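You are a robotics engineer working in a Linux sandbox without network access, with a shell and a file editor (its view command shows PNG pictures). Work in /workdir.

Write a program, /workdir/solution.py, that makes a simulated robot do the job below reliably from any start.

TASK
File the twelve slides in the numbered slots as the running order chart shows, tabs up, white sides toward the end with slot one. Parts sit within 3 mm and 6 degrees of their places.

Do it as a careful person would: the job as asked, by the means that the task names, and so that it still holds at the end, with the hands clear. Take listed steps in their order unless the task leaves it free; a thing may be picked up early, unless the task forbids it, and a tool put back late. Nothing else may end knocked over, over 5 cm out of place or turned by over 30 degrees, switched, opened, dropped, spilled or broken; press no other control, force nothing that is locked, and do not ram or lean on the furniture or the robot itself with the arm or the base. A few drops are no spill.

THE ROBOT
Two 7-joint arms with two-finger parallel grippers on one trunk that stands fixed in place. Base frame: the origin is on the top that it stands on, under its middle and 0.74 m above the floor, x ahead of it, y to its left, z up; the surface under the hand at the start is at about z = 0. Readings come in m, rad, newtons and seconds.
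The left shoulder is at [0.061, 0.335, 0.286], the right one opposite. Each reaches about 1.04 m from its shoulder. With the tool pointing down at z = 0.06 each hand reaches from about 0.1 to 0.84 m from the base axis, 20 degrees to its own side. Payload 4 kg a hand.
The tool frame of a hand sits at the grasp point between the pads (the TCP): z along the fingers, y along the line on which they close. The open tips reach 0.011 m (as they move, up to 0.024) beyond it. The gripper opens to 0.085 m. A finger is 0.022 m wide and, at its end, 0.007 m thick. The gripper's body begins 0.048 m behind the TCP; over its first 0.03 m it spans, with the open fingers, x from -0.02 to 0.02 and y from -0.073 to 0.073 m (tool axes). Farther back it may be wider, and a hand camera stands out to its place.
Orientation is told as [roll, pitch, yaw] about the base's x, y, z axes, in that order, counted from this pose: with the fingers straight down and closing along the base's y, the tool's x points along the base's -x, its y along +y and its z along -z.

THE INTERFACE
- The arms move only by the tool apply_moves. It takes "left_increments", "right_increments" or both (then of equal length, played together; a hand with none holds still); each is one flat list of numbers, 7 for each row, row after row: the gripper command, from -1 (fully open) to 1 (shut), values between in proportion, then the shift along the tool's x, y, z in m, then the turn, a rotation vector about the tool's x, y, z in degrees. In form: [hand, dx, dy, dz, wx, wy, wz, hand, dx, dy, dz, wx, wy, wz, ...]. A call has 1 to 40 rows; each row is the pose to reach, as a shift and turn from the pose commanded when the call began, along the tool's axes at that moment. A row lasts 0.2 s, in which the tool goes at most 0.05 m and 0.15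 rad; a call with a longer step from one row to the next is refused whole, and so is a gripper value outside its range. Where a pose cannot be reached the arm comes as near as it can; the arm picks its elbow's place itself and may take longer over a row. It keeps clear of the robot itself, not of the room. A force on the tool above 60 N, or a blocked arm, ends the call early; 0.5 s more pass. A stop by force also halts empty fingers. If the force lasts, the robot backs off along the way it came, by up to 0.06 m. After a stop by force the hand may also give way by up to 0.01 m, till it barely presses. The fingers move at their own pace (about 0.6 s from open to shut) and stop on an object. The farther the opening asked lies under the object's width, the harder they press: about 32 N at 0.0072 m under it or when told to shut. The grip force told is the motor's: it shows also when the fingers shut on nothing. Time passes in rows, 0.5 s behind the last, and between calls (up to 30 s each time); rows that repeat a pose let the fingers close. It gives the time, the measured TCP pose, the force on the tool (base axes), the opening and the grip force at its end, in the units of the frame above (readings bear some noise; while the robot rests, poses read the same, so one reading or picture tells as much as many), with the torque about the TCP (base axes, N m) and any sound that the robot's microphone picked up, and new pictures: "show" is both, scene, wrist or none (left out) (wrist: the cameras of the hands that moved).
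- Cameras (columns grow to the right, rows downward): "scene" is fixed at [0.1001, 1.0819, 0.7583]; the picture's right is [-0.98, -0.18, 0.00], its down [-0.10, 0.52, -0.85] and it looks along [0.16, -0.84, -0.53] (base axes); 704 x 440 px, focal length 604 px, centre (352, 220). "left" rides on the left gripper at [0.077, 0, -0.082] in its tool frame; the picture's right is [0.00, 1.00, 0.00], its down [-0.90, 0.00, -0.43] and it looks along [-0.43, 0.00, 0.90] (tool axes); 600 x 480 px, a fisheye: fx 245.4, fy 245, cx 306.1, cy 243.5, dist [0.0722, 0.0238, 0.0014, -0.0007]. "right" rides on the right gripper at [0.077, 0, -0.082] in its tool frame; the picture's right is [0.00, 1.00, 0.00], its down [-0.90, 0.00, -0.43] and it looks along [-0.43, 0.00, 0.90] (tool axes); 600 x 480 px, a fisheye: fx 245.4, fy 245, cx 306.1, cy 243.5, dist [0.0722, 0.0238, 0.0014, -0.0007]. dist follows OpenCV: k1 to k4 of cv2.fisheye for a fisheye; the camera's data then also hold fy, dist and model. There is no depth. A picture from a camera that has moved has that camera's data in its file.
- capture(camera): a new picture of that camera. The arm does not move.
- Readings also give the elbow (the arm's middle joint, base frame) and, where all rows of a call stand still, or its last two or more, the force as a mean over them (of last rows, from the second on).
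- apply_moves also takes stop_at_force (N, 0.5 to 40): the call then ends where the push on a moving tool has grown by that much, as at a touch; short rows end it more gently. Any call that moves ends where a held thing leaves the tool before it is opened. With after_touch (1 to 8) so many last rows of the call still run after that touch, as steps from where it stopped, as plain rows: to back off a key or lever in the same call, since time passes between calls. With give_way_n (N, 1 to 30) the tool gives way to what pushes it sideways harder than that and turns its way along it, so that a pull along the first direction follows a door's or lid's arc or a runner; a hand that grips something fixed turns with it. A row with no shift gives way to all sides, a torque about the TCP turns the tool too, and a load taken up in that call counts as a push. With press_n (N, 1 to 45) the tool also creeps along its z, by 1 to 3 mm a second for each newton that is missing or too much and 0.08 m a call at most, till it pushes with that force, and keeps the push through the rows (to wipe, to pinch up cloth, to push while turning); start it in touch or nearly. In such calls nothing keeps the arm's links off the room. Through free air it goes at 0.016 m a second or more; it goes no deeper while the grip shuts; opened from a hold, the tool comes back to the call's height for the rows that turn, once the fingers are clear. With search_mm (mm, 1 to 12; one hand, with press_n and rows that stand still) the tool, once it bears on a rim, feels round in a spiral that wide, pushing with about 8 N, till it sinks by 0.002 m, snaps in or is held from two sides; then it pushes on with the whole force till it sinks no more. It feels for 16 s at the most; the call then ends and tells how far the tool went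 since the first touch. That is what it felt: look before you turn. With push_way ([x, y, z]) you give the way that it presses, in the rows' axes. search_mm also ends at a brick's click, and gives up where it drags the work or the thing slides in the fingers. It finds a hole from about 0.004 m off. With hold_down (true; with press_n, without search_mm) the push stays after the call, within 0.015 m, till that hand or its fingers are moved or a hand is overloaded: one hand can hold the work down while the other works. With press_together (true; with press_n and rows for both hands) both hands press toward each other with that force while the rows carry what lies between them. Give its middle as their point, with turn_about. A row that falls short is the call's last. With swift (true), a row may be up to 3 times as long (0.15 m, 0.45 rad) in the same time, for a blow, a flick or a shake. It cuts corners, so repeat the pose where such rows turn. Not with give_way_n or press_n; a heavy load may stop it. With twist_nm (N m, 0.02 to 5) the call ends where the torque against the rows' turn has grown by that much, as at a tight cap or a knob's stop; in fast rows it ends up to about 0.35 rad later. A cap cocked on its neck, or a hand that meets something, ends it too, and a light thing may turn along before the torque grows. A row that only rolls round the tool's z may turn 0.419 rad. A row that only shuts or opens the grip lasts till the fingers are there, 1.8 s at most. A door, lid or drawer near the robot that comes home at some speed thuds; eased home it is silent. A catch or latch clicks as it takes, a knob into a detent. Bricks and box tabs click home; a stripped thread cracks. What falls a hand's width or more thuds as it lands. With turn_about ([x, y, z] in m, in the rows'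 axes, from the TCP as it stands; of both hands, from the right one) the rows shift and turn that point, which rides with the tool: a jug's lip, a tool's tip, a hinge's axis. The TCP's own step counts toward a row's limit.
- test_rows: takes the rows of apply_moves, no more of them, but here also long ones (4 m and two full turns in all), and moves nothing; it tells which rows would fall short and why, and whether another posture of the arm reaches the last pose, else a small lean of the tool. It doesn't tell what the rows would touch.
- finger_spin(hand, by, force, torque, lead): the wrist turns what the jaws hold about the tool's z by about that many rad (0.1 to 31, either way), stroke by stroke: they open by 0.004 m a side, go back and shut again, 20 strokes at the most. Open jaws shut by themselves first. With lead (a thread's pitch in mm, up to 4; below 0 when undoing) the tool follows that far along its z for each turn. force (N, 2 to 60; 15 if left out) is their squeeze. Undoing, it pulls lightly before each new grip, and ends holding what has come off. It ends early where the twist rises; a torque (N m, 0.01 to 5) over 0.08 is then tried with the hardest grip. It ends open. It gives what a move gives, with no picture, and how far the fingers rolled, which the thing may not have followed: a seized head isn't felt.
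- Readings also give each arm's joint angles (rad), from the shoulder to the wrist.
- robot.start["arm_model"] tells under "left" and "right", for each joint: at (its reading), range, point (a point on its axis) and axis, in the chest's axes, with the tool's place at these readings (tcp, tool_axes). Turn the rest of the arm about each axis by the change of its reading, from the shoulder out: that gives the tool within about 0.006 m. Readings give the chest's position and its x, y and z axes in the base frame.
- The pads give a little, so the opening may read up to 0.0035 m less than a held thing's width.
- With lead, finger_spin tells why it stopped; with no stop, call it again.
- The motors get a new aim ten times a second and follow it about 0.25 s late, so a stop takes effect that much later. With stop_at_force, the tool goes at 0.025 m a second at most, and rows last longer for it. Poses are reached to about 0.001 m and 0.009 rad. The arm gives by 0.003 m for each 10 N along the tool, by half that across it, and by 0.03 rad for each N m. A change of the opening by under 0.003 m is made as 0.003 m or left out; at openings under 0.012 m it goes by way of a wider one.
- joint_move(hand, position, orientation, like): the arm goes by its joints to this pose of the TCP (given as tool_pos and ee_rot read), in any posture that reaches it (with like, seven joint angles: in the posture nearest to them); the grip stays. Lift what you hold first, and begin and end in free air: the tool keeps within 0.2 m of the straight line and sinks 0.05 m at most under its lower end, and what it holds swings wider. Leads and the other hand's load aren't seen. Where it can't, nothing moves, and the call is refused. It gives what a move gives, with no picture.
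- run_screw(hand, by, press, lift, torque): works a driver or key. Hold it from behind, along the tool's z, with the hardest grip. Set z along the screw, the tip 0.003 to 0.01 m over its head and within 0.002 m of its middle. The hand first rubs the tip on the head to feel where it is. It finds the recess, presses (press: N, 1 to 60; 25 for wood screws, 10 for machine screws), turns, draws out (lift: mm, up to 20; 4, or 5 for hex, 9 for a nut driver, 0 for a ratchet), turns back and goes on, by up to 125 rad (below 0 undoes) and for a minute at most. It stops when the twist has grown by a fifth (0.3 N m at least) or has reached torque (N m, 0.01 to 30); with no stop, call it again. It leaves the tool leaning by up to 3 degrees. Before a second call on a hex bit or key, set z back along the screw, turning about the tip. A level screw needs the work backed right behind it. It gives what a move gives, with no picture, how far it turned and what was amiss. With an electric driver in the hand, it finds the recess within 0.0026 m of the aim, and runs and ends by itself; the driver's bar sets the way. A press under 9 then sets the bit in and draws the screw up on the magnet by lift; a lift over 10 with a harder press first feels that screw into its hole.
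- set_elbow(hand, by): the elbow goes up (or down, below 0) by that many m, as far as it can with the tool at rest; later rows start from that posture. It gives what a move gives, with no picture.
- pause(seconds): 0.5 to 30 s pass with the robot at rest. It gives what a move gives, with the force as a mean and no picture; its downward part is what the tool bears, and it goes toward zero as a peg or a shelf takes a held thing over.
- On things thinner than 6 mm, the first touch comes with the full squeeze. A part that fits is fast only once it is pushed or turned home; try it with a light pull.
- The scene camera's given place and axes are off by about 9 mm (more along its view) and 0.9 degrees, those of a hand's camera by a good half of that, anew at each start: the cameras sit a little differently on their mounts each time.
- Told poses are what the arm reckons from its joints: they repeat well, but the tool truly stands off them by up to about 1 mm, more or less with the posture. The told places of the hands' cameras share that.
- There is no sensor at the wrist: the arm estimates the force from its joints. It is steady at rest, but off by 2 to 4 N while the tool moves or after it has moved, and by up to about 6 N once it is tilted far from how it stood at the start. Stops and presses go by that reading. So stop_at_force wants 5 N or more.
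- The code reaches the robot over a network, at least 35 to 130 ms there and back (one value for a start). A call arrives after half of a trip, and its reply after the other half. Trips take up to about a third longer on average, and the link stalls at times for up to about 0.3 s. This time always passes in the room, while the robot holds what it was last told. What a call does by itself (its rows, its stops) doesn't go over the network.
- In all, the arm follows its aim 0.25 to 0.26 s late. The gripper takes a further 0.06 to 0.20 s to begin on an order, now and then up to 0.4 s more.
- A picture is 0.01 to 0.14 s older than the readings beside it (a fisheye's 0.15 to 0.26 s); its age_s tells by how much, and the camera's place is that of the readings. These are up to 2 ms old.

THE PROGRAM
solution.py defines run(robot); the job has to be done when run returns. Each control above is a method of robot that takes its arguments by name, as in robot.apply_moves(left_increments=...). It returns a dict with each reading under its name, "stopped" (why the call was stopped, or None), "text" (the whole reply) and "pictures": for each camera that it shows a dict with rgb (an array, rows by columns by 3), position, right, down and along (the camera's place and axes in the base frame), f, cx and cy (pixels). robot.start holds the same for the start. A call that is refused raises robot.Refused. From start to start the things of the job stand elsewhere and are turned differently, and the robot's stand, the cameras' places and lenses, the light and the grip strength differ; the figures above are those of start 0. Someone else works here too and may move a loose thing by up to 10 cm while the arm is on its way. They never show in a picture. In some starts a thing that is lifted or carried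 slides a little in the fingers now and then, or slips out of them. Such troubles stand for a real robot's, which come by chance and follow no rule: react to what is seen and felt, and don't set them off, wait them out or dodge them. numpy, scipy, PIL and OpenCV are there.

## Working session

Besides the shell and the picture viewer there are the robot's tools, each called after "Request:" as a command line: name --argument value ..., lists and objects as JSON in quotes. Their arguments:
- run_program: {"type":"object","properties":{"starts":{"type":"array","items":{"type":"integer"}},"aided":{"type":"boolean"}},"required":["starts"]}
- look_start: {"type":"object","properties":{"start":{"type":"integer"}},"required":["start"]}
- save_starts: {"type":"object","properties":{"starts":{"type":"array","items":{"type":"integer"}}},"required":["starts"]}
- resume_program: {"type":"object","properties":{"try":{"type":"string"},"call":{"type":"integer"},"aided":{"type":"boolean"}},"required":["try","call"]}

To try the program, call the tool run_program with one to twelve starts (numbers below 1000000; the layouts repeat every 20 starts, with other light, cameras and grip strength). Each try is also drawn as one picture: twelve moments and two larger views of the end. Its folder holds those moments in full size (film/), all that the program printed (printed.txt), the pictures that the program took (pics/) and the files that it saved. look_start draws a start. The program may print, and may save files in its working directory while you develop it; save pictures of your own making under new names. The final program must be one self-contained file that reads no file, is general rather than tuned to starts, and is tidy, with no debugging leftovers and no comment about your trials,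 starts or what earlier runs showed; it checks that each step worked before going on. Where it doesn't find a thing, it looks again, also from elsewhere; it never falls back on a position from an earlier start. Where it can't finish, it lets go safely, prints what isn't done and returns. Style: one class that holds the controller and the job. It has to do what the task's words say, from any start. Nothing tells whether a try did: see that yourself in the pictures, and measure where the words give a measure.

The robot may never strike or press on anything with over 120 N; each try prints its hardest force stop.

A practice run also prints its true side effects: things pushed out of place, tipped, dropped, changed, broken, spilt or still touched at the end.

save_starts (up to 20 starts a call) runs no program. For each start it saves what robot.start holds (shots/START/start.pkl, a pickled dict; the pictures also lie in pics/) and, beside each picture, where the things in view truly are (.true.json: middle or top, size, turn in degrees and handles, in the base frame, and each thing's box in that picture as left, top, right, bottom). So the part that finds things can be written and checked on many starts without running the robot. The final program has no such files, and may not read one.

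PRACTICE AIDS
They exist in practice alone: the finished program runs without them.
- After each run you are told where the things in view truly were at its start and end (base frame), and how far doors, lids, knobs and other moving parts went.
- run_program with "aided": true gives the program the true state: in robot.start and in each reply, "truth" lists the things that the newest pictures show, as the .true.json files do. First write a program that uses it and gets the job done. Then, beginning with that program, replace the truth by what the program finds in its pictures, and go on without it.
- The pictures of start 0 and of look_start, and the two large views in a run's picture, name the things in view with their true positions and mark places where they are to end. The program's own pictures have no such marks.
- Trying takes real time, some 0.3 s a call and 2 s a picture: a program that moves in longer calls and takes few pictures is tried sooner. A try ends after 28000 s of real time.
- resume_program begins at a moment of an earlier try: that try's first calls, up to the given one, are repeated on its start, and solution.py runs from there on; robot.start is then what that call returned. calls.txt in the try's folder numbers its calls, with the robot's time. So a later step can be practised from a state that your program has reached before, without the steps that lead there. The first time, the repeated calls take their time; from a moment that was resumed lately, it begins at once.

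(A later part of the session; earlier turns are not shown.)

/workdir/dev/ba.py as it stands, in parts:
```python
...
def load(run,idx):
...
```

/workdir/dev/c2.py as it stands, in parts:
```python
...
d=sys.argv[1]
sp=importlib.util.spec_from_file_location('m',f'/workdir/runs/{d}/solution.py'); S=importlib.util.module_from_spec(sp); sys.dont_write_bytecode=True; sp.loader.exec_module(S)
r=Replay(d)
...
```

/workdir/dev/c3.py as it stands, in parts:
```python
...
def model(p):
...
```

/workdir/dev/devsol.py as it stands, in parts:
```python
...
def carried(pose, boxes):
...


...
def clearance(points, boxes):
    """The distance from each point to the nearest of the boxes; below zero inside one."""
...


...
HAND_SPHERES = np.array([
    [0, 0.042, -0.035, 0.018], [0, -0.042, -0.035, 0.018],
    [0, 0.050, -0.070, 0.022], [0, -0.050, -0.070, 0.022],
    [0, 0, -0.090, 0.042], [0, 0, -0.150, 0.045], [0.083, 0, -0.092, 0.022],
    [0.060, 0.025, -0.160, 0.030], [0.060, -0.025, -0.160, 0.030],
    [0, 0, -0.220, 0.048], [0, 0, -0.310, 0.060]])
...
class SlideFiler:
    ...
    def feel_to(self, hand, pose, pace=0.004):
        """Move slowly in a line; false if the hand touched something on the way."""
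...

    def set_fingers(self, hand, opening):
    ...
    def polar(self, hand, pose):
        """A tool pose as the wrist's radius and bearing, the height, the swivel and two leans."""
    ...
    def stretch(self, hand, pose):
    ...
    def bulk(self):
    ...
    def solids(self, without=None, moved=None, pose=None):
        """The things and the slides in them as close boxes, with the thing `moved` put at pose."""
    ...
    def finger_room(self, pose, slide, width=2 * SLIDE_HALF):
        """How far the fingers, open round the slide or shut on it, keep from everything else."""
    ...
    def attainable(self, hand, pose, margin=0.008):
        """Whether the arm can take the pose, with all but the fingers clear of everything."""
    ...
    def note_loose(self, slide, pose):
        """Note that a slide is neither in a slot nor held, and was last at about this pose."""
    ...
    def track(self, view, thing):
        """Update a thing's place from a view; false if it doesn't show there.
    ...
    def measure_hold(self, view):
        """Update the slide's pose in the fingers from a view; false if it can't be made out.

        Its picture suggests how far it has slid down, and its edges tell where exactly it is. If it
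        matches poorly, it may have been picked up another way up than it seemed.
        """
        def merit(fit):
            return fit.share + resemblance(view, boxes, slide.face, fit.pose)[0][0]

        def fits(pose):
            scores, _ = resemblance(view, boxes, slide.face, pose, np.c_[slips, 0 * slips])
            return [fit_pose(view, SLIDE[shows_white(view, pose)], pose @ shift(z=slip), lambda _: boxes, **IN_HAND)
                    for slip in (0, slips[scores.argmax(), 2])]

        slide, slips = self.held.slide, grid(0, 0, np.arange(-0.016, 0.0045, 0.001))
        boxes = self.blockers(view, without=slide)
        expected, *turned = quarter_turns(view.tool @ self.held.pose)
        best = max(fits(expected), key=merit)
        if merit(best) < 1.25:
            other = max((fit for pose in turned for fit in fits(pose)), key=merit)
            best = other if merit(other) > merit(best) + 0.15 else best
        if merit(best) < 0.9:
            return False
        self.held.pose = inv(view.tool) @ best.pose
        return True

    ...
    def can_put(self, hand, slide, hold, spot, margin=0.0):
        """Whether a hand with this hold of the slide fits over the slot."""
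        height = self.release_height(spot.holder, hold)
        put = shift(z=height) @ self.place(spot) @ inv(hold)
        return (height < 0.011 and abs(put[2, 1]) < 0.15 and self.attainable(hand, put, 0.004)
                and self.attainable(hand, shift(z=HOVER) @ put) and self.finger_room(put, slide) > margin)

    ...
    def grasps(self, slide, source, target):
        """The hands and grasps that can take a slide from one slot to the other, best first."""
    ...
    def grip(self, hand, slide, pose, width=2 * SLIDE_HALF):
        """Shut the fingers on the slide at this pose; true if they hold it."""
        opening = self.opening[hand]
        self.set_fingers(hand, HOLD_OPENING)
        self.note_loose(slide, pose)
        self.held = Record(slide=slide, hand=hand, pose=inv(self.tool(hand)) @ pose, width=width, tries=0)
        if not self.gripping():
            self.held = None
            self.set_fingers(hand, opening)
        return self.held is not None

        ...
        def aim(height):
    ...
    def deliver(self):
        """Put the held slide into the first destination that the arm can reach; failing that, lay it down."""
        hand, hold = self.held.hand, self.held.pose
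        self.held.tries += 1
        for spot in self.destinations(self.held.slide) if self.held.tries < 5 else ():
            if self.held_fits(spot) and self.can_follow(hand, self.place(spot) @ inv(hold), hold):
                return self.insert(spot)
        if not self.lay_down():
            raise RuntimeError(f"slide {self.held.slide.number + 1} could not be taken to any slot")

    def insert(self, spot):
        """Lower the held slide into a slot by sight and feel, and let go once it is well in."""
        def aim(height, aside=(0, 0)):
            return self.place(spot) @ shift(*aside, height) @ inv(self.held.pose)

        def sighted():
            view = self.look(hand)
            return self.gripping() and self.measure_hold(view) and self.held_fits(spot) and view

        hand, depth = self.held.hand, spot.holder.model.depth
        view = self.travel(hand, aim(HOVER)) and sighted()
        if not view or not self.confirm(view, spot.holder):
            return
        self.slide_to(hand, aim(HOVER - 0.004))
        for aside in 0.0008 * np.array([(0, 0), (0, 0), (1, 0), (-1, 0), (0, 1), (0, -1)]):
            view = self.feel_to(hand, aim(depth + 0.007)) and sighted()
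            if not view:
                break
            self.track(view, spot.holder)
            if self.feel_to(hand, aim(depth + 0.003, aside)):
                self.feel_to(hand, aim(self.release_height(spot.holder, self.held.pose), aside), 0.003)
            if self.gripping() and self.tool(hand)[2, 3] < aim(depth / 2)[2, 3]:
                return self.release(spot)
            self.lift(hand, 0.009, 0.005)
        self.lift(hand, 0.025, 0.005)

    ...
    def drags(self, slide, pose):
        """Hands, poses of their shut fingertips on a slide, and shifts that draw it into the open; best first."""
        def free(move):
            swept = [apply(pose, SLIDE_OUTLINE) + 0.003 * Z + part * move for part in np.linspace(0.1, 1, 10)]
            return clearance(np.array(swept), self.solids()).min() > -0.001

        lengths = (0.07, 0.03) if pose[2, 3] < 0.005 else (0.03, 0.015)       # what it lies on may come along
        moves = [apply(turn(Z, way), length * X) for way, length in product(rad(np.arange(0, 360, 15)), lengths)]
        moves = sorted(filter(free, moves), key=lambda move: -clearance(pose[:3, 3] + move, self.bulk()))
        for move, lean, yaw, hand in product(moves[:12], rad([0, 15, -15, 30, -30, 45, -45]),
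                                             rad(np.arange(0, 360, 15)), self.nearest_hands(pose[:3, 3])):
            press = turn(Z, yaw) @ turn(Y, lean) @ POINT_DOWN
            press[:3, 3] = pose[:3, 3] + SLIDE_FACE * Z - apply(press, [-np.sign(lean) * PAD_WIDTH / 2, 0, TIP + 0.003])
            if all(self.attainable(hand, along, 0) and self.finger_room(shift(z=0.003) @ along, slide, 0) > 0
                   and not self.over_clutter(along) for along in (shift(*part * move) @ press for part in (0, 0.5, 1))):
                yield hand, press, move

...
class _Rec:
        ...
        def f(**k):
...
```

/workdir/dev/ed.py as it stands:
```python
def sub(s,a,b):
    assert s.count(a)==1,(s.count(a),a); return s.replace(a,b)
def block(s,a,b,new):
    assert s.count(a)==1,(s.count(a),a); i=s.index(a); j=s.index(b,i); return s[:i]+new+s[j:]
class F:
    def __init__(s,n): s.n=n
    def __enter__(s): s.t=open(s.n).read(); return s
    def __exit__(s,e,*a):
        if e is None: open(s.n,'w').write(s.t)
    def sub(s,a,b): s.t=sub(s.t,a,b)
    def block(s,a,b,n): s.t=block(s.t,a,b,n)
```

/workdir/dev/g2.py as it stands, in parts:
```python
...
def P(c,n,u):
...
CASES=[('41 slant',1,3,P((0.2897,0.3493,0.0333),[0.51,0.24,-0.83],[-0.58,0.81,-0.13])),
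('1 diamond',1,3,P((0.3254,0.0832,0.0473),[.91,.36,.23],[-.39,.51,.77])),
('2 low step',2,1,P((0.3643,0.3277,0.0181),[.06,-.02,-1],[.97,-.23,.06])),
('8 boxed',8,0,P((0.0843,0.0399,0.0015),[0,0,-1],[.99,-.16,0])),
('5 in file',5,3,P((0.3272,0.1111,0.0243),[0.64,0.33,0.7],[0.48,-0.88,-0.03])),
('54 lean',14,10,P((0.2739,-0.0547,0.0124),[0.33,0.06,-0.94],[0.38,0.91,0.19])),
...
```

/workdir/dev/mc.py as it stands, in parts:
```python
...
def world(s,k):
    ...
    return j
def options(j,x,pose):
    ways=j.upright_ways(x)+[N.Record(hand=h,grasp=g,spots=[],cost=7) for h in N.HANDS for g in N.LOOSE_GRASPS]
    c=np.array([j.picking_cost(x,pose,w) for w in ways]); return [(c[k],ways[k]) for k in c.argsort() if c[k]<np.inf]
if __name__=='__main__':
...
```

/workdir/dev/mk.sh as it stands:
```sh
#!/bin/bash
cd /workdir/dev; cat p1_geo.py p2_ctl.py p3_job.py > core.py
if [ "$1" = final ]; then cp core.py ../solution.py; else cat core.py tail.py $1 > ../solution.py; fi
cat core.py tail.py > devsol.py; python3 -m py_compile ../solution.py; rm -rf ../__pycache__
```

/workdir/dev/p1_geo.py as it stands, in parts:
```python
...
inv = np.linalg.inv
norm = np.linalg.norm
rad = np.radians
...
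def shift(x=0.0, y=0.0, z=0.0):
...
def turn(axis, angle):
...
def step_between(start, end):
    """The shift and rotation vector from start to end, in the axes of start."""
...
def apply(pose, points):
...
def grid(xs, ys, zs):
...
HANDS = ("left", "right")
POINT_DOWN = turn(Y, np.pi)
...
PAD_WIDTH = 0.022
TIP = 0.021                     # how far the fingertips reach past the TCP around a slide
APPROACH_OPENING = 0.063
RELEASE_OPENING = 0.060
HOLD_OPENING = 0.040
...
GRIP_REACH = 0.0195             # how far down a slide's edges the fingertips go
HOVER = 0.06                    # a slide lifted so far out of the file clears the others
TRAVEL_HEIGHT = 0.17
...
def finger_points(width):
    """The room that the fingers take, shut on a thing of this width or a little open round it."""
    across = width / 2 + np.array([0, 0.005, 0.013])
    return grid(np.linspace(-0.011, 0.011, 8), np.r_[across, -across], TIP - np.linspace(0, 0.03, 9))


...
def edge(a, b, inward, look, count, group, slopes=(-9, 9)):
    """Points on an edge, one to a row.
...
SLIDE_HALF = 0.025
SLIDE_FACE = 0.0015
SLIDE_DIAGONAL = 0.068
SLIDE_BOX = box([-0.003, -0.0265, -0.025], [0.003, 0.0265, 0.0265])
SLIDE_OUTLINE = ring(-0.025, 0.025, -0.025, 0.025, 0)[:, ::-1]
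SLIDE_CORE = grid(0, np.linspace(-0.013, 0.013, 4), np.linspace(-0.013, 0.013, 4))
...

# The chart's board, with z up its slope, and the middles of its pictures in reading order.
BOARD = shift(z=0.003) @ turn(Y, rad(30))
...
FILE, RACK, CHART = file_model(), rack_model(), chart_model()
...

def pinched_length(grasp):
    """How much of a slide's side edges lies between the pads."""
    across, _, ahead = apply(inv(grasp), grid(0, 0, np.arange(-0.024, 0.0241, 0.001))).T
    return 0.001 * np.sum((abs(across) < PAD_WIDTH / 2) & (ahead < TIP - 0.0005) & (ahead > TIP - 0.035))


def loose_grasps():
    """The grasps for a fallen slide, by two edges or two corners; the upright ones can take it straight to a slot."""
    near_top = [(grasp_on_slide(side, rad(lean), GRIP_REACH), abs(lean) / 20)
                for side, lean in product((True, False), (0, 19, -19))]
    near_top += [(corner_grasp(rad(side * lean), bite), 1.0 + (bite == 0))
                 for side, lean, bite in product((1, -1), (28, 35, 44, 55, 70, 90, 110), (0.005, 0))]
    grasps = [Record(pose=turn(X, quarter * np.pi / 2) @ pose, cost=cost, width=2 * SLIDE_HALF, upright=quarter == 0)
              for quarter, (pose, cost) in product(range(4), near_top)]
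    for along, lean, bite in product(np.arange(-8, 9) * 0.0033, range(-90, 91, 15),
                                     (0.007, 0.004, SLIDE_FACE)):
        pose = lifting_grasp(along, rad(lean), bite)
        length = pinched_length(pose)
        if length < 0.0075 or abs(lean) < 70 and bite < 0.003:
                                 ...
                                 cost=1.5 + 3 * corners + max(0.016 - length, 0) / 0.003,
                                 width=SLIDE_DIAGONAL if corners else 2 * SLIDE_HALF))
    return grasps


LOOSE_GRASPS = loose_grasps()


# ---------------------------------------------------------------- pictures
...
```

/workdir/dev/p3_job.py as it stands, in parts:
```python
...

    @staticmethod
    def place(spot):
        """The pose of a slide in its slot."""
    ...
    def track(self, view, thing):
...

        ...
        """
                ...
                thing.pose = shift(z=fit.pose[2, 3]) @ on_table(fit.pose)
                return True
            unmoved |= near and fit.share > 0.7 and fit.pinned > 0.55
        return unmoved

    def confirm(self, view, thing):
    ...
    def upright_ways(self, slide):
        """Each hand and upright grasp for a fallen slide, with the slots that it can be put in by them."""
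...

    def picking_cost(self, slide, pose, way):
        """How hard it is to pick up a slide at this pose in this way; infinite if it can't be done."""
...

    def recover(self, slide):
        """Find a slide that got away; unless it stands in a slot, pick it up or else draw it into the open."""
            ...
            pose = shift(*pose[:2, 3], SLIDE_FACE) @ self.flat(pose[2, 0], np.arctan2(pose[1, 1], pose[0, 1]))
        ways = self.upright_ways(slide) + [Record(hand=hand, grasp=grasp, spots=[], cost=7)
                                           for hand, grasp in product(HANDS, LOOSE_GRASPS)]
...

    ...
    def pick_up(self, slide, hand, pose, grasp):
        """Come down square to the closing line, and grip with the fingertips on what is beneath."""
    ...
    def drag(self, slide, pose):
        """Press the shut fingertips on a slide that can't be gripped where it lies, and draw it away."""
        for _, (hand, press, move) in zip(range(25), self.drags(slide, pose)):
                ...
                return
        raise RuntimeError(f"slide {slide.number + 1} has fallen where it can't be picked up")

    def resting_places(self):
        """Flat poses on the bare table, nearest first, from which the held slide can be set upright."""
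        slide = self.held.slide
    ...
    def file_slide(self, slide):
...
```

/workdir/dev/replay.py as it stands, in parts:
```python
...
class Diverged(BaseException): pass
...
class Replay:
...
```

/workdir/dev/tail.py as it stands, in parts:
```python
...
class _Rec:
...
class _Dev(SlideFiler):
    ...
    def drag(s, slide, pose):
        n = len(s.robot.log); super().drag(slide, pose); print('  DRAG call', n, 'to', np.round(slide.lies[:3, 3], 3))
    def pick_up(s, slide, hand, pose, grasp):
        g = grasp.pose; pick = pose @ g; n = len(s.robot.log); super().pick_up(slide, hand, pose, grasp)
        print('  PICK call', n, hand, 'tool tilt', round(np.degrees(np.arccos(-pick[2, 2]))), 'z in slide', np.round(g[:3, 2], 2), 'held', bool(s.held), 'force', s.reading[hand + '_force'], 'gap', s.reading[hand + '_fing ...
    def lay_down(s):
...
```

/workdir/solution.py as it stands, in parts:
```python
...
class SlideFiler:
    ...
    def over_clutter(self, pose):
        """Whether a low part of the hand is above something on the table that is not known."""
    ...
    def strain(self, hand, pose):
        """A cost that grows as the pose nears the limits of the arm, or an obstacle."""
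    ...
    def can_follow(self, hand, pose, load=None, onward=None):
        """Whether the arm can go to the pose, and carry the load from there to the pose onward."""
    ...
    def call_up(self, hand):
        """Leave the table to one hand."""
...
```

```bash
cd /workdir/dev; export OMP_NUM_THREADS=1 OPENBLAS_NUM_THREADS=1; cat > e_.py <<'P'
from ed import F
with F('p1_geo.py') as f:
    f.sub('''APPROACH_OPENING = 0.063
''','''SHUT_TIP = 0.024                # and when the fingers are shut, or nearly
APPROACH_OPENING = 0.063
''')
    f.sub('''    across = width / 2 + np.array([0, 0.005, 0.013])
    return grid(np.linspace(-0.011, 0.011, 8), np.r_[across, -across], TIP - np.linspace(0, 0.03, 9))
''','''    across, tip = width / 2 + np.array([0, 0.005, 0.013]), TIP if width > HOLD_OPENING else SHUT_TIP
    return grid(np.linspace(-0.011, 0.011, 8), np.r_[across, -across], tip - np.linspace(0, 0.03, 9))
''')
    f.sub('''SLIDE_DIAGONAL = 0.068
''','''SLIDE_DIAGONAL = 0.068
PINCH_WIDTH = 0.005             # a slide's thickness, with room for it to stand askew
''')
    f.sub('''def pinched_length(grasp):
    """How much of a slide's side edges lies between the pads."""
    across, _, ahead = apply(inv(grasp), grid(0, 0, np.arange(-0.024, 0.0241, 0.001))).T
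    return 0.001 * np.sum((abs(across) < PAD_WIDTH / 2) & (ahead < TIP - 0.0005) & (ahead > TIP - 0.035))
''','''def pinch(aside, spin, twist, bite):
    """A grasp by the two faces of a slide's frame, whose fingertips end `bite` past a point on its top edge."""
    return (shift(0, aside, SLIDE_HALF) @ turn(X, spin) @ turn(Y, twist) @ shift(z=SHUT_TIP - bite)
            @ turn(Z, np.pi / 2) @ POINT_DOWN)


def gripped_length(grasp):
    """How much of a slide's side edges lies between the pads."""
    across, _, ahead = apply(inv(grasp), grid(0, 0, np.arange(-0.024, 0.0241, 0.001))).T
    return 0.001 * np.sum((abs(across) < PAD_WIDTH / 2) & (ahead < TIP - 0.0005) & (ahead > TIP - 0.035))
''')
    f.sub("length = pinched_length(pose)","length = gripped_length(pose)")
    f.sub('''    """The grasps for a fallen slide, by two edges or two corners; the upright ones can take it straight to a slot."""''','''    """The grasps for a fallen slide, by its edges, corners or faces; the upright ones can take it straight to a slot."""''')
    f.sub('''                                 width=SLIDE_DIAGONAL if corners else 2 * SLIDE_HALF))
''','''                                 width=SLIDE_DIAGONAL if corners else 2 * SLIDE_HALF))
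    places = [(aside, spin, 0.009) for aside, spin in product((-0.016, -0.008, 0, 0.008, 0.016), (0, 15, -15))]
    places += [(side * SLIDE_HALF, -side * spin, 0.013) for side, spin in product((1, -1), (25, 45))]
    for (aside, spin, bite), twist, quarter, flip in product(places, (0, 20, -20), range(4), (0, np.pi)):
        pose = turn(X, quarter * np.pi / 2) @ pinch(aside, rad(spin), rad(twist), bite) @ turn(Z, flip)
        grasps.append(Record(pose=pose, upright=False, cost=3.5 + abs(twist) / 10 + 20 * abs(aside), width=PINCH_WIDTH))
''')
with F('p3_job.py') as f:
    f.sub("self.set_fingers(hand, HOLD_OPENING)","self.set_fingers(hand, HOLD_OPENING if width > HOLD_OPENING else 0.0)")
    f.sub("(height < 0.011 and abs(put[2, 1]) < 0.15 and","(height < 0.011 and abs(hold[1, 1]) > 0.988 and")
    f.sub("width=width, tries=0)","width=width, tries=0, sure=False)")
    f.sub('''        Its picture suggests how far it has slid down, and its edges tell where exactly it is. If it
        matches poorly, it may have been picked up another way up than it seemed.
''','''        Its picture suggests how far it has slid down, and its edges tell where exactly it is. Until it
        has matched well, it may have been picked up another way up than it seemed.
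''')
    f.sub('''        if merit(best) < 1.25:
''','''        self.held.sure |= merit(best) > 1.25
        if not self.held.sure:
''')
    f.block('''        for aside in 0.0008 * np.array(''','''            if self.feel_to(hand, aim(depth + 0.003, aside)):''','''        spread, first = 0.0003 + 0.00055 * self.held.tries, np.pi / 4 * (self.held.tries - 1)
        ways = first + rad([90, -90, 0, 180])
        for aside in np.vstack([np.zeros((2, 2)), spread * np.c_[np.cos(ways), np.sin(ways)]]):
            view = self.feel_to(hand, aim(depth + 0.007)) and sighted()
            if not view:
                break
            if not aside.any():
                self.track(view, spot.holder)
''')
    f.sub("PAD_WIDTH / 2, 0, TIP + 0.003])","PAD_WIDTH / 2, 0, SHUT_TIP])")
    f.sub("self.finger_room(shift(z=0.003) @ along, slide, 0) > 0","self.finger_room(shift(z=0.005) @ along, slide, 0) > 0")
    f.sub('''        hand, hold = self.held.hand, self.held.pose
        for tilt in rad([0, 30, -30, 55, -55]):
            put = rest @ inv(hold) @ shift(*hold[:3, 3]) @ turn(Y, tilt) @ shift(*-hold[:3, 3])
''','''        hand, hold = self.held.hand, self.held.pose
        axis = X if self.held.width == PINCH_WIDTH else Y
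        for tilt in rad([0, 30, -30, 55, -55]):
            put = rest @ inv(hold) @ shift(*hold[:3, 3]) @ turn(axis, tilt) @ shift(*-hold[:3, 3])
''')
P
python3 e_.py; ./mk.sh
cat >> g2.py <<'P'
P
sed -i "s/^('55 diamond'/('80 leaning',0,1,P((0.2288,0.3234,0.0339),[0.74,0.3,0.6],[-0.4,0.92,0.03])),\n('55 diamond'/" g2.py; python3 g2.py
python3 - <<'P'
import devsol as N, numpy as np
for a,s in ((.025,-45),(.025,45),(0,15)):
    g=N.pinch(a,np.radians(s),0,.013); print(a,s,g[:3,3].round(3),g[:3,2].round(2),g[:3,1].round(2))
P
```

```text
41 slant 10 t 2.3 overlap 0.0004 [(np.float64(10.7), 'r', False, 0.05, 20), (np.float64(10.8), 'r', False, 0.05, 20), (np.float64(11.2), 'r', False, 0.05, 20)]
   drag ('right', array([0.   , 0.015, 0.   ])) 0.1
1 diamond 128 t 2.3 overlap 0.0062 [(np.float64(11.1), 'r', False, 0.005, 26), (np.float64(11.1), 'r', False, 0.005, 15), (np.float64(11.1), 'l', False, 0.005, 15)]
   drag None 0.7
2 low step 22 t 1.3 overlap 0.0015 [(np.float64(14.1), 'r', False, 0.05, 19), (np.float64(14.1), 'r', False, 0.05, 19), (np.float64(14.8), 'l', False, 0.05, 4)]
   drag ('left', array([-0.029,  0.008,  0.   ])) 0.0
8 boxed 0 t 0.7 overlap 0.0000 []
   drag ('right', array([0.03, 0.  , 0.  ])) 0.1
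5 in file 76 t 1.6 overlap -0.0001 [(np.float64(9.9), 'r', False, 0.05, 25), (np.float64(9.9), 'l', False, 0.05, 25), (np.float64(9.9), 'l', False, 0.05, 25)]
   drag ('left', array([ 0.008, -0.013,  0.   ])) 0.0
54 lean 374 t 4.0 overlap -0.0002 [(np.float64(2.6), 'l', True, 0.05, 46), (np.float64(2.6), 'l', True, 0.05, 52), (np.float64(3.1), 'l', True, 0.05, 52)]
   drag ('right', array([-0.008, -0.029,  0.   ])) 0.0
80 leaning 0 t 1.3 overlap -0.0030 []
   drag None 0.0
55 diamond 194 t 2.7 overlap 0.0022 [(np.float64(11.3), 'l', False, 0.005, 36), (np.float64(11.3), 'r', False, 0.005, 23), (np.float64(11.3), 'r', False, 0.005, 23)]
   drag ('left', array([0.   , 0.015, 0.   ])) 0.0
4560
0.025 -45 [0.    0.033 0.033] [ 0.   -0.71 -0.71] [-1.  0. -0.]
0.025 45 [0.    0.017 0.033] [ 0.    0.71 -0.71] [-1.  0.  0.]
0 15 [ 0.    -0.003  0.036] [ 0.    0.26 -0.97] [-1.  0.  0.]
```

```bash
cd /workdir/dev; export OMP_NUM_THREADS=1 OPENBLAS_NUM_THREADS=1; cat > g5.py <<'P'
from g2 import *
from devsol import turn,shift,X,Y,Z,rad,apply,clearance
name,s,k,p=[c for c in CASES if c[0].startswith(sys.argv[1])][0]
j=world(s,k); x=j.slides[k]; j.note_loose(x,None); boxes=j.solids(x)+[N.TABLE]; R=[]
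h=min(j.racks+[j.file],key=lambda h:N.clearance(p[:3,3],N.carried(h.pose,h.model.solids))); q=N.inv(h.pose)@p; print(q.round(3))
for g in N.LOOSE_GRASPS:
    pick=p@g.pose
    if g.width>.01 or pick[2,2]>-.4: continue
    fr=[j.finger_room(shift(z=z)@pick,x,g.width) for z in(.003,.009)]; hr=clearance(apply(pick,N.HAND_SPHERES[:,:3]),j.bulk()+[N.TABLE])-N.HAND_SPHERES[:,3]
    R.append((min(fr[0],fr[1]-.002,hr.min()-.004),g.cost,(N.inv(h.pose)@pick)[:3,2].round(2),round(pick[2,1],2),np.round(fr,4),hr.min().round(4),hr.argmin(),[(j.attainable(a,pick,-1),round(j.stretch(a,pick),2),round(np.degrees(j.polar(a,pick)[3]))) for a in N.HANDS]))
R.sort(key=lambda r:-r[0])
for r in R[:14]: print(*r[1:])
P
python3 g5.py 80
```

```text
[[ 0.785  0.582 -0.215 -0.022]
 [ 0.153  0.153  0.976  0.031]
 [ 0.601 -0.799  0.031  0.034]
 [ 0.     0.     0.     1.   ]]
5.82 [ 0.21  0.32 -0.92] -0.3 [0.0002 0.0017] 0.0228 2 [(np.False_, np.float64(0.17), -9), (np.True_, np.float64(0.56), -137)]
5.66 [ 0.21  0.32 -0.92] -0.3 [-0.0001  0.0005] 0.0267 2 [(np.False_, np.float64(0.18), -8), (np.True_, np.float64(0.55), -136)]
3.66 [ 0.51  0.4  -0.76] -0.6 [-0.0003  0.0004] 0.0041 5 [(np.False_, np.float64(0.17), 27), (np.True_, np.float64(0.5), -146)]
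6.0 [ 0.15 -0.82 -0.55] -0.44 [-0.0017 -0.0004] 0.0116 2 [(np.False_, np.float64(0.27), 163), (np.False_, np.float64(0.92), 156)]
6.0 [ 0.15 -0.82 -0.55] 0.44 [-0.0017 -0.0004] 0.0116 3 [(np.True_, np.float64(0.27), -17), (np.False_, np.float64(0.92), -24)]
5.82 [ 0.07 -0.9  -0.43] -0.48 [-0.0028 -0.0019] 0.0113 4 [(np.True_, np.float64(0.32), 153), (np.False_, np.float64(0.96), 144)]
5.82 [ 0.07 -0.9  -0.43] 0.48 [-0.0028 -0.0019] 0.0079 6 [(np.True_, np.float64(0.32), -27), (np.False_, np.float64(0.96), -36)]
5.5 [ 0.21  0.32 -0.92] -0.3 [-0.0022 -0.002 ] 0.0309 1 [(np.False_, np.float64(0.18), -8), (np.True_, np.float64(0.55), -136)]
5.5 [ 0.74  0.43 -0.51] -0.83 [-0.0023 -0.0023] 0.0012 4 [(np.False_, np.float64(0.21), 48), (np.True_, np.float64(0.47), -154)]
6.0 [-0.02  0.7  -0.72] 0.38 [-0.003  -0.0025] 0.0138 0 [(np.False_, np.float64(0.33), -165), (np.True_, np.float64(0.46), 83)]
6.0 [-0.02  0.7  -0.72] 0.38 [-0.003  -0.0025] 0.0138 0 [(np.False_, np.float64(0.33), -165), (np.True_, np.float64(0.46), 83)]
3.82 [ 0.51  0.4  -0.76] -0.6 [-0.0028 -0.0026] 0.0272 5 [(np.False_, np.float64(0.19), 25), (np.True_, np.float64(0.47), -144)]
5.82 [ 0.74  0.43 -0.51] -0.83 [-0.0028 -0.0027] 0.015 4 [(np.False_, np.float64(0.23), 46), (np.True_, np.float64(0.46), -154)]
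3.5 [ 0.51  0.4  -0.76] -0.6 [-0.0029 -0.0027] 0.0117 5 [(np.False_, np.float64(0.17), 26), (np.True_, np.float64(0.49), -145)]
```

```bash
cd /workdir/dev; export OMP_NUM_THREADS=1 OPENBLAS_NUM_THREADS=1; cat > e_.py <<'P'
from ed import F
with F('p1_geo.py') as f:
    f.sub("product((-0.016, -0.008, 0, 0.008, 0.016), (0, 15, -15))]","product(np.arange(-4, 5) * 0.0045, (0, 15, -15, 30, -30))]")
    f.sub('''        grasps.append(Record(pose=pose, upright=False, cost=3.5 + abs(twist) / 10 + 20 * abs(aside), width=PINCH_WIDTH))
''','''        grasps.append(Record(pose=pose, upright=False, width=PINCH_WIDTH,
                             cost=3.5 + abs(twist) / 10 + abs(spin) / 100 + 20 * abs(aside)))
''')
with F('p3_job.py') as f:
    f.block('''    def picking_cost(self''','''    def recover(self''','''    def picking_cost(self, slide, pose, way, margin=FINGER_MARGIN):
        """How hard it is to pick up a slide at this pose in this way; infinite if it can't be done."""
        pick, width = pose @ way.grasp.pose, way.grasp.width
        if pick[2, 2] > -0.4 or abs(pick[2, 1]) > 0.7 or not self.attainable(way.hand, pick, 0.004):
            return np.inf
        low, room = (self.finger_room(shift(z=height) @ pick, slide, width) for height in (0.003, 0.009))
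        if min(low + FINGER_MARGIN, room) < margin or self.over_clutter(pick):
            return np.inf
        cost = way.cost + way.grasp.cost + self.strain(way.hand, pick) + (max(0.006 - room, 0) - min(low, 0)) / 0.001
        return cost + (0 if way.spots else 4 + 4 * pick[2, 2])

''')
    f.block('''        ways = self.upright_ways(slide) + [Record''','''    @staticmethod
    def flat(''','''        if not (self.try_grasps(slide, pose, FINGER_MARGIN) or self.drag(slide, pose)
                or self.try_grasps(slide, pose, -FINGER_MARGIN)):
            raise RuntimeError(f"slide {slide.number + 1} has fallen where it can't be picked up")

    def try_grasps(self, slide, pose, margin):
        """Try the best new way to pick up a fallen slide; false if there is none."""
        ways = self.upright_ways(slide) + [Record(hand=hand, grasp=grasp, spots=[], cost=7)
                                           for hand, grasp in product(HANDS, LOOSE_GRASPS)]
        costs = np.array([self.picking_cost(slide, pose, way, margin) for way in ways])
        for way in [ways[k] for k in costs.argsort()[:30] if costs[k] < np.inf]:
            hand, pick = way.hand, pose @ way.grasp.pose
            if any(norm(step_between(pick, tried)) < 0.02 for tried in slide.failed):
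                continue
            self.call_up(hand)
            onward = [self.place(spot) @ way.grasp.pose for spot in way.spots[:3]] or [None]
            if any(self.can_follow(hand, pick, inv(way.grasp.pose), put) for put in onward):
                self.pick_up(slide, hand, pose, way.grasp)
                return True
        return False

''')
    f.sub('''        """Press the shut fingertips on a slide that can't be gripped where it lies, and draw it away."""''','''        """Press the shut fingertips on a slide and draw it away; false if there is no new way to do that."""''')
    f.sub('''                return
        raise RuntimeError(f"slide {slide.number + 1} has fallen where it can't be picked up")

    def resting''','''                return True
        return False

    def resting''')
with F('p1_geo.py') as f:
    f.sub('''HOVER = 0.06 ''','''FINGER_MARGIN = 0.002           # the room wanted round the fingers
HOVER = 0.06 ''')
with F('tail.py') as f:
    f.sub("n = len(s.robot.log); super().drag(slide, pose); print('  DRAG call', n, 'to', np.round(slide.lies[:3, 3], 3))","n = len(s.robot.log); r = super().drag(slide, pose); print('  DRAG call', n, r, 'to', np.round(slide.lies[:3, 3], 3)); return r")
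    f.sub("print('  PICK call', n, hand,","print('  PICK' if grasp.width > .01 else '  PINCH', 'call', n, hand,")
with F('mc.py') as f:
    f.sub("def options(j,x,pose):","def options(j,x,pose,m=.002):")
    f.sub("j.picking_cost(x,pose,w)","j.picking_cost(x,pose,w,m)")
P
python3 e_.py; ./mk.sh; python3 g2.py
cat > rs.py <<'P'
# rs.py RUN call : snapshot the state at the recover that began last before this call; writes x_res.py
import sys,io,pickle,base64,zlib,contextlib,importlib.util,os,numpy as np
from replay import *
d,call=sys.argv[1],int(sys.argv[2]); c=f'cache/rs_{d}_{call}.pkl'
if not os.path.exists(c):
    sp=importlib.util.spec_from_file_location('m',f'/workdir/runs/{d}/solution.py'); S=importlib.util.module_from_spec(sp); sys.dont_write_bytecode=True; sp.loader.exec_module(S)
    r=Replay(d); old=S._Dev.recover; got=[]
    if hasattr(S,'_st'): pass
    def rec(s,slide):
        if len(r.log)-1<=call:
            st={k:v for k,v in vars(s).items() if k not in('robot','views')}; st['reading']={k:v for k,v in s.reading.items() if k!='pictures'}
            got[:]=[(len(r.log)-1,slide.number,pickle.dumps(st))]
        else: raise Diverged('done')
        nxt=[i for i in range(len(r.log),len(r.all)) if i>call]
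        return old(s,slide)
    S._Dev.recover=rec
    with contextlib.redirect_stdout(io.StringIO()):
        try: S._Dev(r).run()
        except (Diverged,Exception) as e: print(repr(e),file=sys.stderr)
    pickle.dump(got[0],open(c,'wb'))
n,k,blob=pickle.load(open(c,'rb'))
open('x_res.py','w').write(f'''
import base64, zlib
def run(robot):
    r = _Rec(robot); j = _Dev.__new__(_Dev); vars(j).update(_pk.loads(zlib.decompress(base64.b64decode({base64.b64encode(zlib.compress(blob))!r})))); j.robot = r
    for t in j.things: t.model = dict(file=FILE, rack=RACK, chart=CHART)[t.model.name]
    try: j.file_slide(j.slides[{k}]); print('FILED')
    except Exception: print(_tb.format_exc()[-900:])
    finally: _pk.dump(r.log, open('log.pkl', 'wb')); print(' ' * 2500)
''')
print('resume',d,'call',n,'slide',k+1)
P
python3 rs.py 021_start80 101; ./mk.sh x_res.py
```

```text
41 slant 10 t 3.2 overlap 0.0004 [(np.float64(10.7), 'r', False, 0.05, 20), (np.float64(10.8), 'r', False, 0.05, 20), (np.float64(11.2), 'r', False, 0.05, 20)]
   drag ('right', array([0.   , 0.015, 0.   ])) 0.1
1 diamond 243 t 3.9 overlap 0.0062 [(np.float64(11.0), 'r', False, 0.005, 15), (np.float64(11.1), 'r', False, 0.005, 15), (np.float64(11.1), 'l', False, 0.005, 15)]
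   drag None 0.8
2 low step 22 t 1.8 overlap 0.0015 [(np.float64(14.1), 'r', False, 0.05, 19), (np.float64(14.1), 'r', False, 0.05, 19), (np.float64(14.8), 'l', False, 0.05, 4)]
   drag ('left', array([-0.029,  0.008,  0.   ])) 0.0
8 boxed 0 t 0.8 overlap 0.0000 []
   drag ('right', array([0.03, 0.  , 0.  ])) 0.1
5 in file 76 t 2.5 overlap -0.0001 [(np.float64(9.9), 'r', False, 0.05, 25), (np.float64(9.9), 'l', False, 0.05, 25), (np.float64(9.9), 'l', False, 0.05, 25)]
   drag ('left', array([ 0.008, -0.013,  0.   ])) 0.0
54 lean 374 t 5.0 overlap -0.0002 [(np.float64(2.6), 'l', True, 0.05, 46), (np.float64(2.6), 'l', True, 0.05, 52), (np.float64(3.1), 'l', True, 0.05, 52)]
   drag ('right', array([-0.008, -0.029,  0.   ])) 0.0
80 leaning 7 t 1.8 overlap -0.0030 [(np.float64(14.6), 'r', False, 0.005, 47), (np.float64(15.3), 'r', False, 0.005, 33), (np.float64(15.5), 'r', False, 0.005, 47)]
   drag None 0.0
55 diamond 448 t 4.5 overlap 0.0022 [(np.float64(11.2), 'r', False, 0.005, 27), (np.float64(11.3), 'r', False, 0.005, 28), (np.float64(11.3), 'r', False, 0.005, 27)]
   drag ('left', array([0.   , 0.015, 0.   ])) 0.0
5280
resume 021_start80 call 84 slide 2
```

Request:
resume_program --try "021_start80" --call 84 --aided true

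```text
start 80: the program ran to its end; ended at 466 s after 160 calls; force stops 0; side effects: none; picture: runs/022_start80/film.png
truly, at the start (base frame, m): slide file middle [0.421, 0.01, 0.019], turned -170.0 degrees; lightning slide middle [0.313, -0.216, 0.031], turned -66.0 degrees; rainbow slide middle [0.241, 0.21, 0.031], turned -79.0 degrees; sunset slide middle [0.371, -0.19, 0.055], turned -66.0 degrees; moon slide middle [0.288, 0.303, 0.055], turned -79.0 degrees; lighthouse slide middle [0.209, 0.371, 0.031], turned -79.0 degrees; mountain slide middle [0.338, -0.115, 0.055], turned -66.0 degrees; oak slide middle [0.304, 0.223, 0.055], turned -79.0 degrees; sailboat slide middle [0.405, -0.265, 0.055], turned -66.0 degrees; dunes slide middle [0.225, 0.291, 0.031], turned -79.0 degrees; barn slide middle [0.279, -0.141, 0.031], turned -66.0 degrees; bridge slide middle [0.272, 0.384, 0.055], turned -79.0 degrees; sunflower slide middle [0.346, -0.291, 0.031], turned -66.0 degrees; viewing rack middle [0.342, -0.203, 0.02], turned -66.0 degrees; running order chart middle [0.666, 0.092, 0.133], turned -94.0 degrees; pen pot middle [0.69, -0.45, 0.049], turned -90.0 degrees
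truly, at the end (base frame, m): slide file middle [0.421, 0.01, 0.019], turned -170.0 degrees; lightning slide middle [0.49, 0.011, 0.031], turned 100.0 degrees; rainbow slide middle [0.481, 0.01, 0.031], turned 100.0 degrees; sunset slide middle [0.371, -0.19, 0.055], turned -66.0 degrees; moon slide middle [0.287, 0.303, 0.055], turned -79.0 degrees; lighthouse slide middle [0.209, 0.372, 0.031], turned -79.0 degrees; mountain slide middle [0.338, -0.115, 0.055], turned -66.0 degrees; oak slide middle [0.303, 0.223, 0.055], turned -79.0 degrees; sailboat slide middle [0.405, -0.265, 0.055], turned -66.0 degrees; dunes slide middle [0.222, 0.29, 0.031], turned -79.0 degrees; barn slide middle [0.279, -0.141, 0.031], turned -66.0 degrees; bridge slide middle [0.271, 0.384, 0.055], turned -79.0 degrees; sunflower slide middle [0.346, -0.291, 0.031], turned -66.0 degrees; running order chart middle [0.666, 0.092, 0.133], turned -94.0 degrees; viewing rack middle [0.342, -0.203, 0.02], turned -66.0 degrees; viewing rack middle [0.256, 0.297, 0.02], turned -79.0 degrees
```

```bash
cd /workdir/dev; grep -v "fit #" ../runs/022_start80/printed.txt | cut -c1-200; python3 - <<'P'
import pickle
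L=pickle.load(open('/workdir/runs/022_start80/log.pkl','rb'))
for i,(n,k,o) in enumerate(L[:40]):
    if n=='apply_moves': print(i,o['right_tool_pos'],o['right_ee_rot'],o['right_finger_gap'],o['right_force'])
P
```

```text
   inspect #4 guess 1.07 [ 0.373 -0.009  0.054] -> 1.05 [ 0.365 -0.009  0.039]
   inspect #18 guess 1.68 [0.229 0.324 0.035] -> 1.66 [0.229 0.324 0.035]
  FOUND call 28 [0.229  0.3235 0.0346] n [0.73 0.32 0.6 ] up [-0.41  0.91  0.02] true [0.229, 0.324, 0.037] yaw -156.0 tilt 90 z [0.016, 0.057] cpu 30
  PINCH call 30 right tool tilt 47 z in slide [0.   0.87 0.5 ] held True force [-1.9, 0.8, -0.1] gap 0.0028
  LAY call 35 True [0.14  0.16  0.002] [-1.  0.  0.] cpu 1
   inspect #42 guess 1.49 [ 0.146  0.155 -0.001] -> 1.77 [0.146 0.156 0.002]
  FOUND call 52 [0.1465 0.1562 0.0017] n [ 0.07 -0.07  0.99] up [-0.98  0.17  0.08] true [0.147, 0.155, 0.002] yaw -99.0 tilt 90 z [0.0, 0.003] cpu 16
   test: (row 25: the arm would meet the robot's body; short by 0.016 m and 0.105 rad; another posture of the
   test: (row 23: the arm would meet the robot's body; short by 0.017 m and 0.087 rad; another posture of the
  PICK call 55 right tool tilt 0 z in slide [-1.  0.  0.] held False force [-1.6, 1.2, -0.8] gap 0.0603
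   inspect #63 guess 1.68 [0.136 0.251 0.002] -> 1.70 [0.136 0.252 0.001]
  FOUND call 73 [0.1357 0.2515 0.0006] n [0.1 0.  1. ] up [-0.99  0.14  0.1 ] true [0.135, 0.251, 0.002] yaw -98.0 tilt 90 z [0.0, 0.003] cpu 16
  PICK call 74 right tool tilt 15 z in slide [-0.97  0.    0.26] held True force [-2.6, 0.5, -0.9] gap 0.05
  LAY call 79 True [0.14  0.2   0.002] [ 0.5  -0.87  0.  ] cpu 1
   inspect #86 guess 1.36 [0.139 0.204 0.009] -> 1.62 [0.139 0.203 0.001]
  FOUND call 96 [0.1391 0.2025 0.0011] n [ 0.01 -0.02  1.  ] up [ 0.48 -0.88 -0.02] true [0.139, 0.202, 0.002] yaw 30.0 tilt 90 z [0.0, 0.003] cpu 15
  PICK call 97 right tool tilt 46 z in slide [-0.69  0.   -0.72] held True force [-1.1, -0.4, 0.6] gap 0.05
  insert rack 1 flipped call 103
   hold #104 ok 1 sh 0.88 best 0.89 d [-0.3  0.2 -0.9] [ 1.5 -0.4  0.5]
   hold #107 ok 1 sh 0.98 best 0.87 d [-0.3  0.5 -0.4] [ 0.1  0.4 -0.3]
   [109] stop: stopped in row 4 (right hand): the force on the tool changed by as much as was asked; the commanded pose now l
   hold #112 ok 1 sh 0.97 best 0.87 d [-0.1 -0.3  0.1] [ 0.   0.2 -0.2]
   [114] stop: stopped in row 4 (right hand): the force on the tool changed by as much as was asked; the commanded pose now l
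   hold #117 ok 1 sh 0.97 best 0.88 d [0.1 0.1 0.3] [-0.1  0.  -0.1]
   [119] stop: stopped in row 4 (right hand): the force on the tool changed by as much as was asked; the commanded pose now l
   hold #122 ok 1 sh 0.98 best 0.88 d [-0.3 -0.1 -0.1] [ 0.   0.1 -0.1]
   [124] stop: stopped in row 4 (right hand): the force on the tool changed by as much as was asked; the commanded pose now l
   hold #127 ok 1 sh 0.97 best 0.88 d [ 0.5 -0.1 -0. ] [ 0.  -0.2 -0.1]
   [129] stop: stopped in row 4 (right hand): the force on the tool changed by as much as was asked; the commanded pose now l
   hold #132 ok 1 sh 0.97 best 0.88 d [ 0.2 -0.2  0.2] [-0.  -0.1 -0. ]
   seat #138 0.89 lean 0
SLIDE 2 call 140 right white lean 0 t 434
   seat #141 0.52 lean 0
   hold #148 ok 1 sh 0.96 best 0.70 d [ 0.5 -0.1 -0.2] [-0.1 -0.2 -0.4]
  insert file 2  call 150
   hold #151 ok 1 sh 0.93 best 0.90 d [-0.  -0.1 -0.1] [0.1 0.1 0.1]
   hold #154 ok 1 sh 0.85 best 0.63 d [-0.1 -0.4 -0. ] [ 0.2 -0.1  0.2]
   seat #160 0.81 lean 0
FILED
                                                                                                                                                                                                        
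1 [0.2285, -0.6924, 0.2601] [-0.003, 0.002, 2.005] 0.0396 [-0.5, 1.4, 0.8]
3 [0.2289, -0.6923, 0.26] [-0.003, 0.002, 2.005] 0.0396 [-0.6, 1.3, 0.7]
5 [0.2289, -0.6923, 0.26] [-0.003, 0.002, 2.005] 0.0396 [-0.7, 1.3, 0.7]
7 [0.3741, 0.0056, 0.1673] [0.002, -0.349, -1.73] 0.0396 [-0.2, 1.0, 0.3]
10 [0.3654, -0.0153, 0.1533] [-0.001, 0.174, -2.344] 0.0396 [-0.2, 2.1, 0.8]
13 [0.3873, -0.0057, 0.1675] [0.0, -0.351, -2.953] 0.0396 [-1.1, 0.4, 0.5]
15 [0.2284, -0.6923, 0.2604] [0.002, 0.0, 2.011] 0.0396 [-1.8, 0.1, 1.2]
17 [0.2284, -0.6922, 0.2604] [0.002, 0.0, 2.011] 0.0396 [-1.7, 0.0, 1.3]
20 [0.2284, -0.6922, 0.2604] [0.002, 0.0, 2.011] 0.0396 [-1.8, 0.0, 1.3]
23 [0.2284, -0.6922, 0.2604] [0.002, 0.0, 2.011] 0.0396 [-1.8, -0.3, 1.4]
26 [0.2284, -0.6922, 0.2604] [0.002, 0.0, 2.011] 0.0396 [-1.7, 0.0, 1.1]
28 [0.2285, -0.6921, 0.2604] [0.002, 0.0, 2.011] 0.0396 [-1.6, 0.0, 1.0]
30 [0.1875, 0.3105, 0.0935] [-0.721, -0.428, 2.33] 0.0148 [-0.3, 1.5, 1.3]
31 [0.2009, 0.3169, 0.0725] [-0.721, -0.428, 2.33] 0.0148 [-1.6, 0.3, 1.7]
32 [0.2066, 0.3194, 0.0647] [-0.721, -0.428, 2.33] 0.0148 [-0.9, -0.2, 1.4]
33 [0.2067, 0.3195, 0.0652] [-0.724, -0.426, 2.332] 0.0028 [-0.1, 0.4, 2.4]
34 [0.2069, 0.3196, 0.1054] [-0.723, -0.427, 2.33] 0.0028 [-1.9, 0.8, -0.1]
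36 [0.1284, 0.1337, 0.0787] [-0.615, -0.002, -2.62] 0.0028 [-0.7, -0.5, 1.4]
37 [0.1273, 0.1338, 0.0532] [-0.616, -0.003, -2.618] 0.0028 [-0.7, 0.9, 1.7]
38 [0.1273, 0.1338, 0.0533] [-0.616, -0.003, -2.618] 0.0181 [-0.8, 1.0, 1.7]
39 [0.1276, 0.1339, 0.0834] [-0.616, -0.003, -2.618] 0.0181 [0.4, -1.3, 1.9]
```

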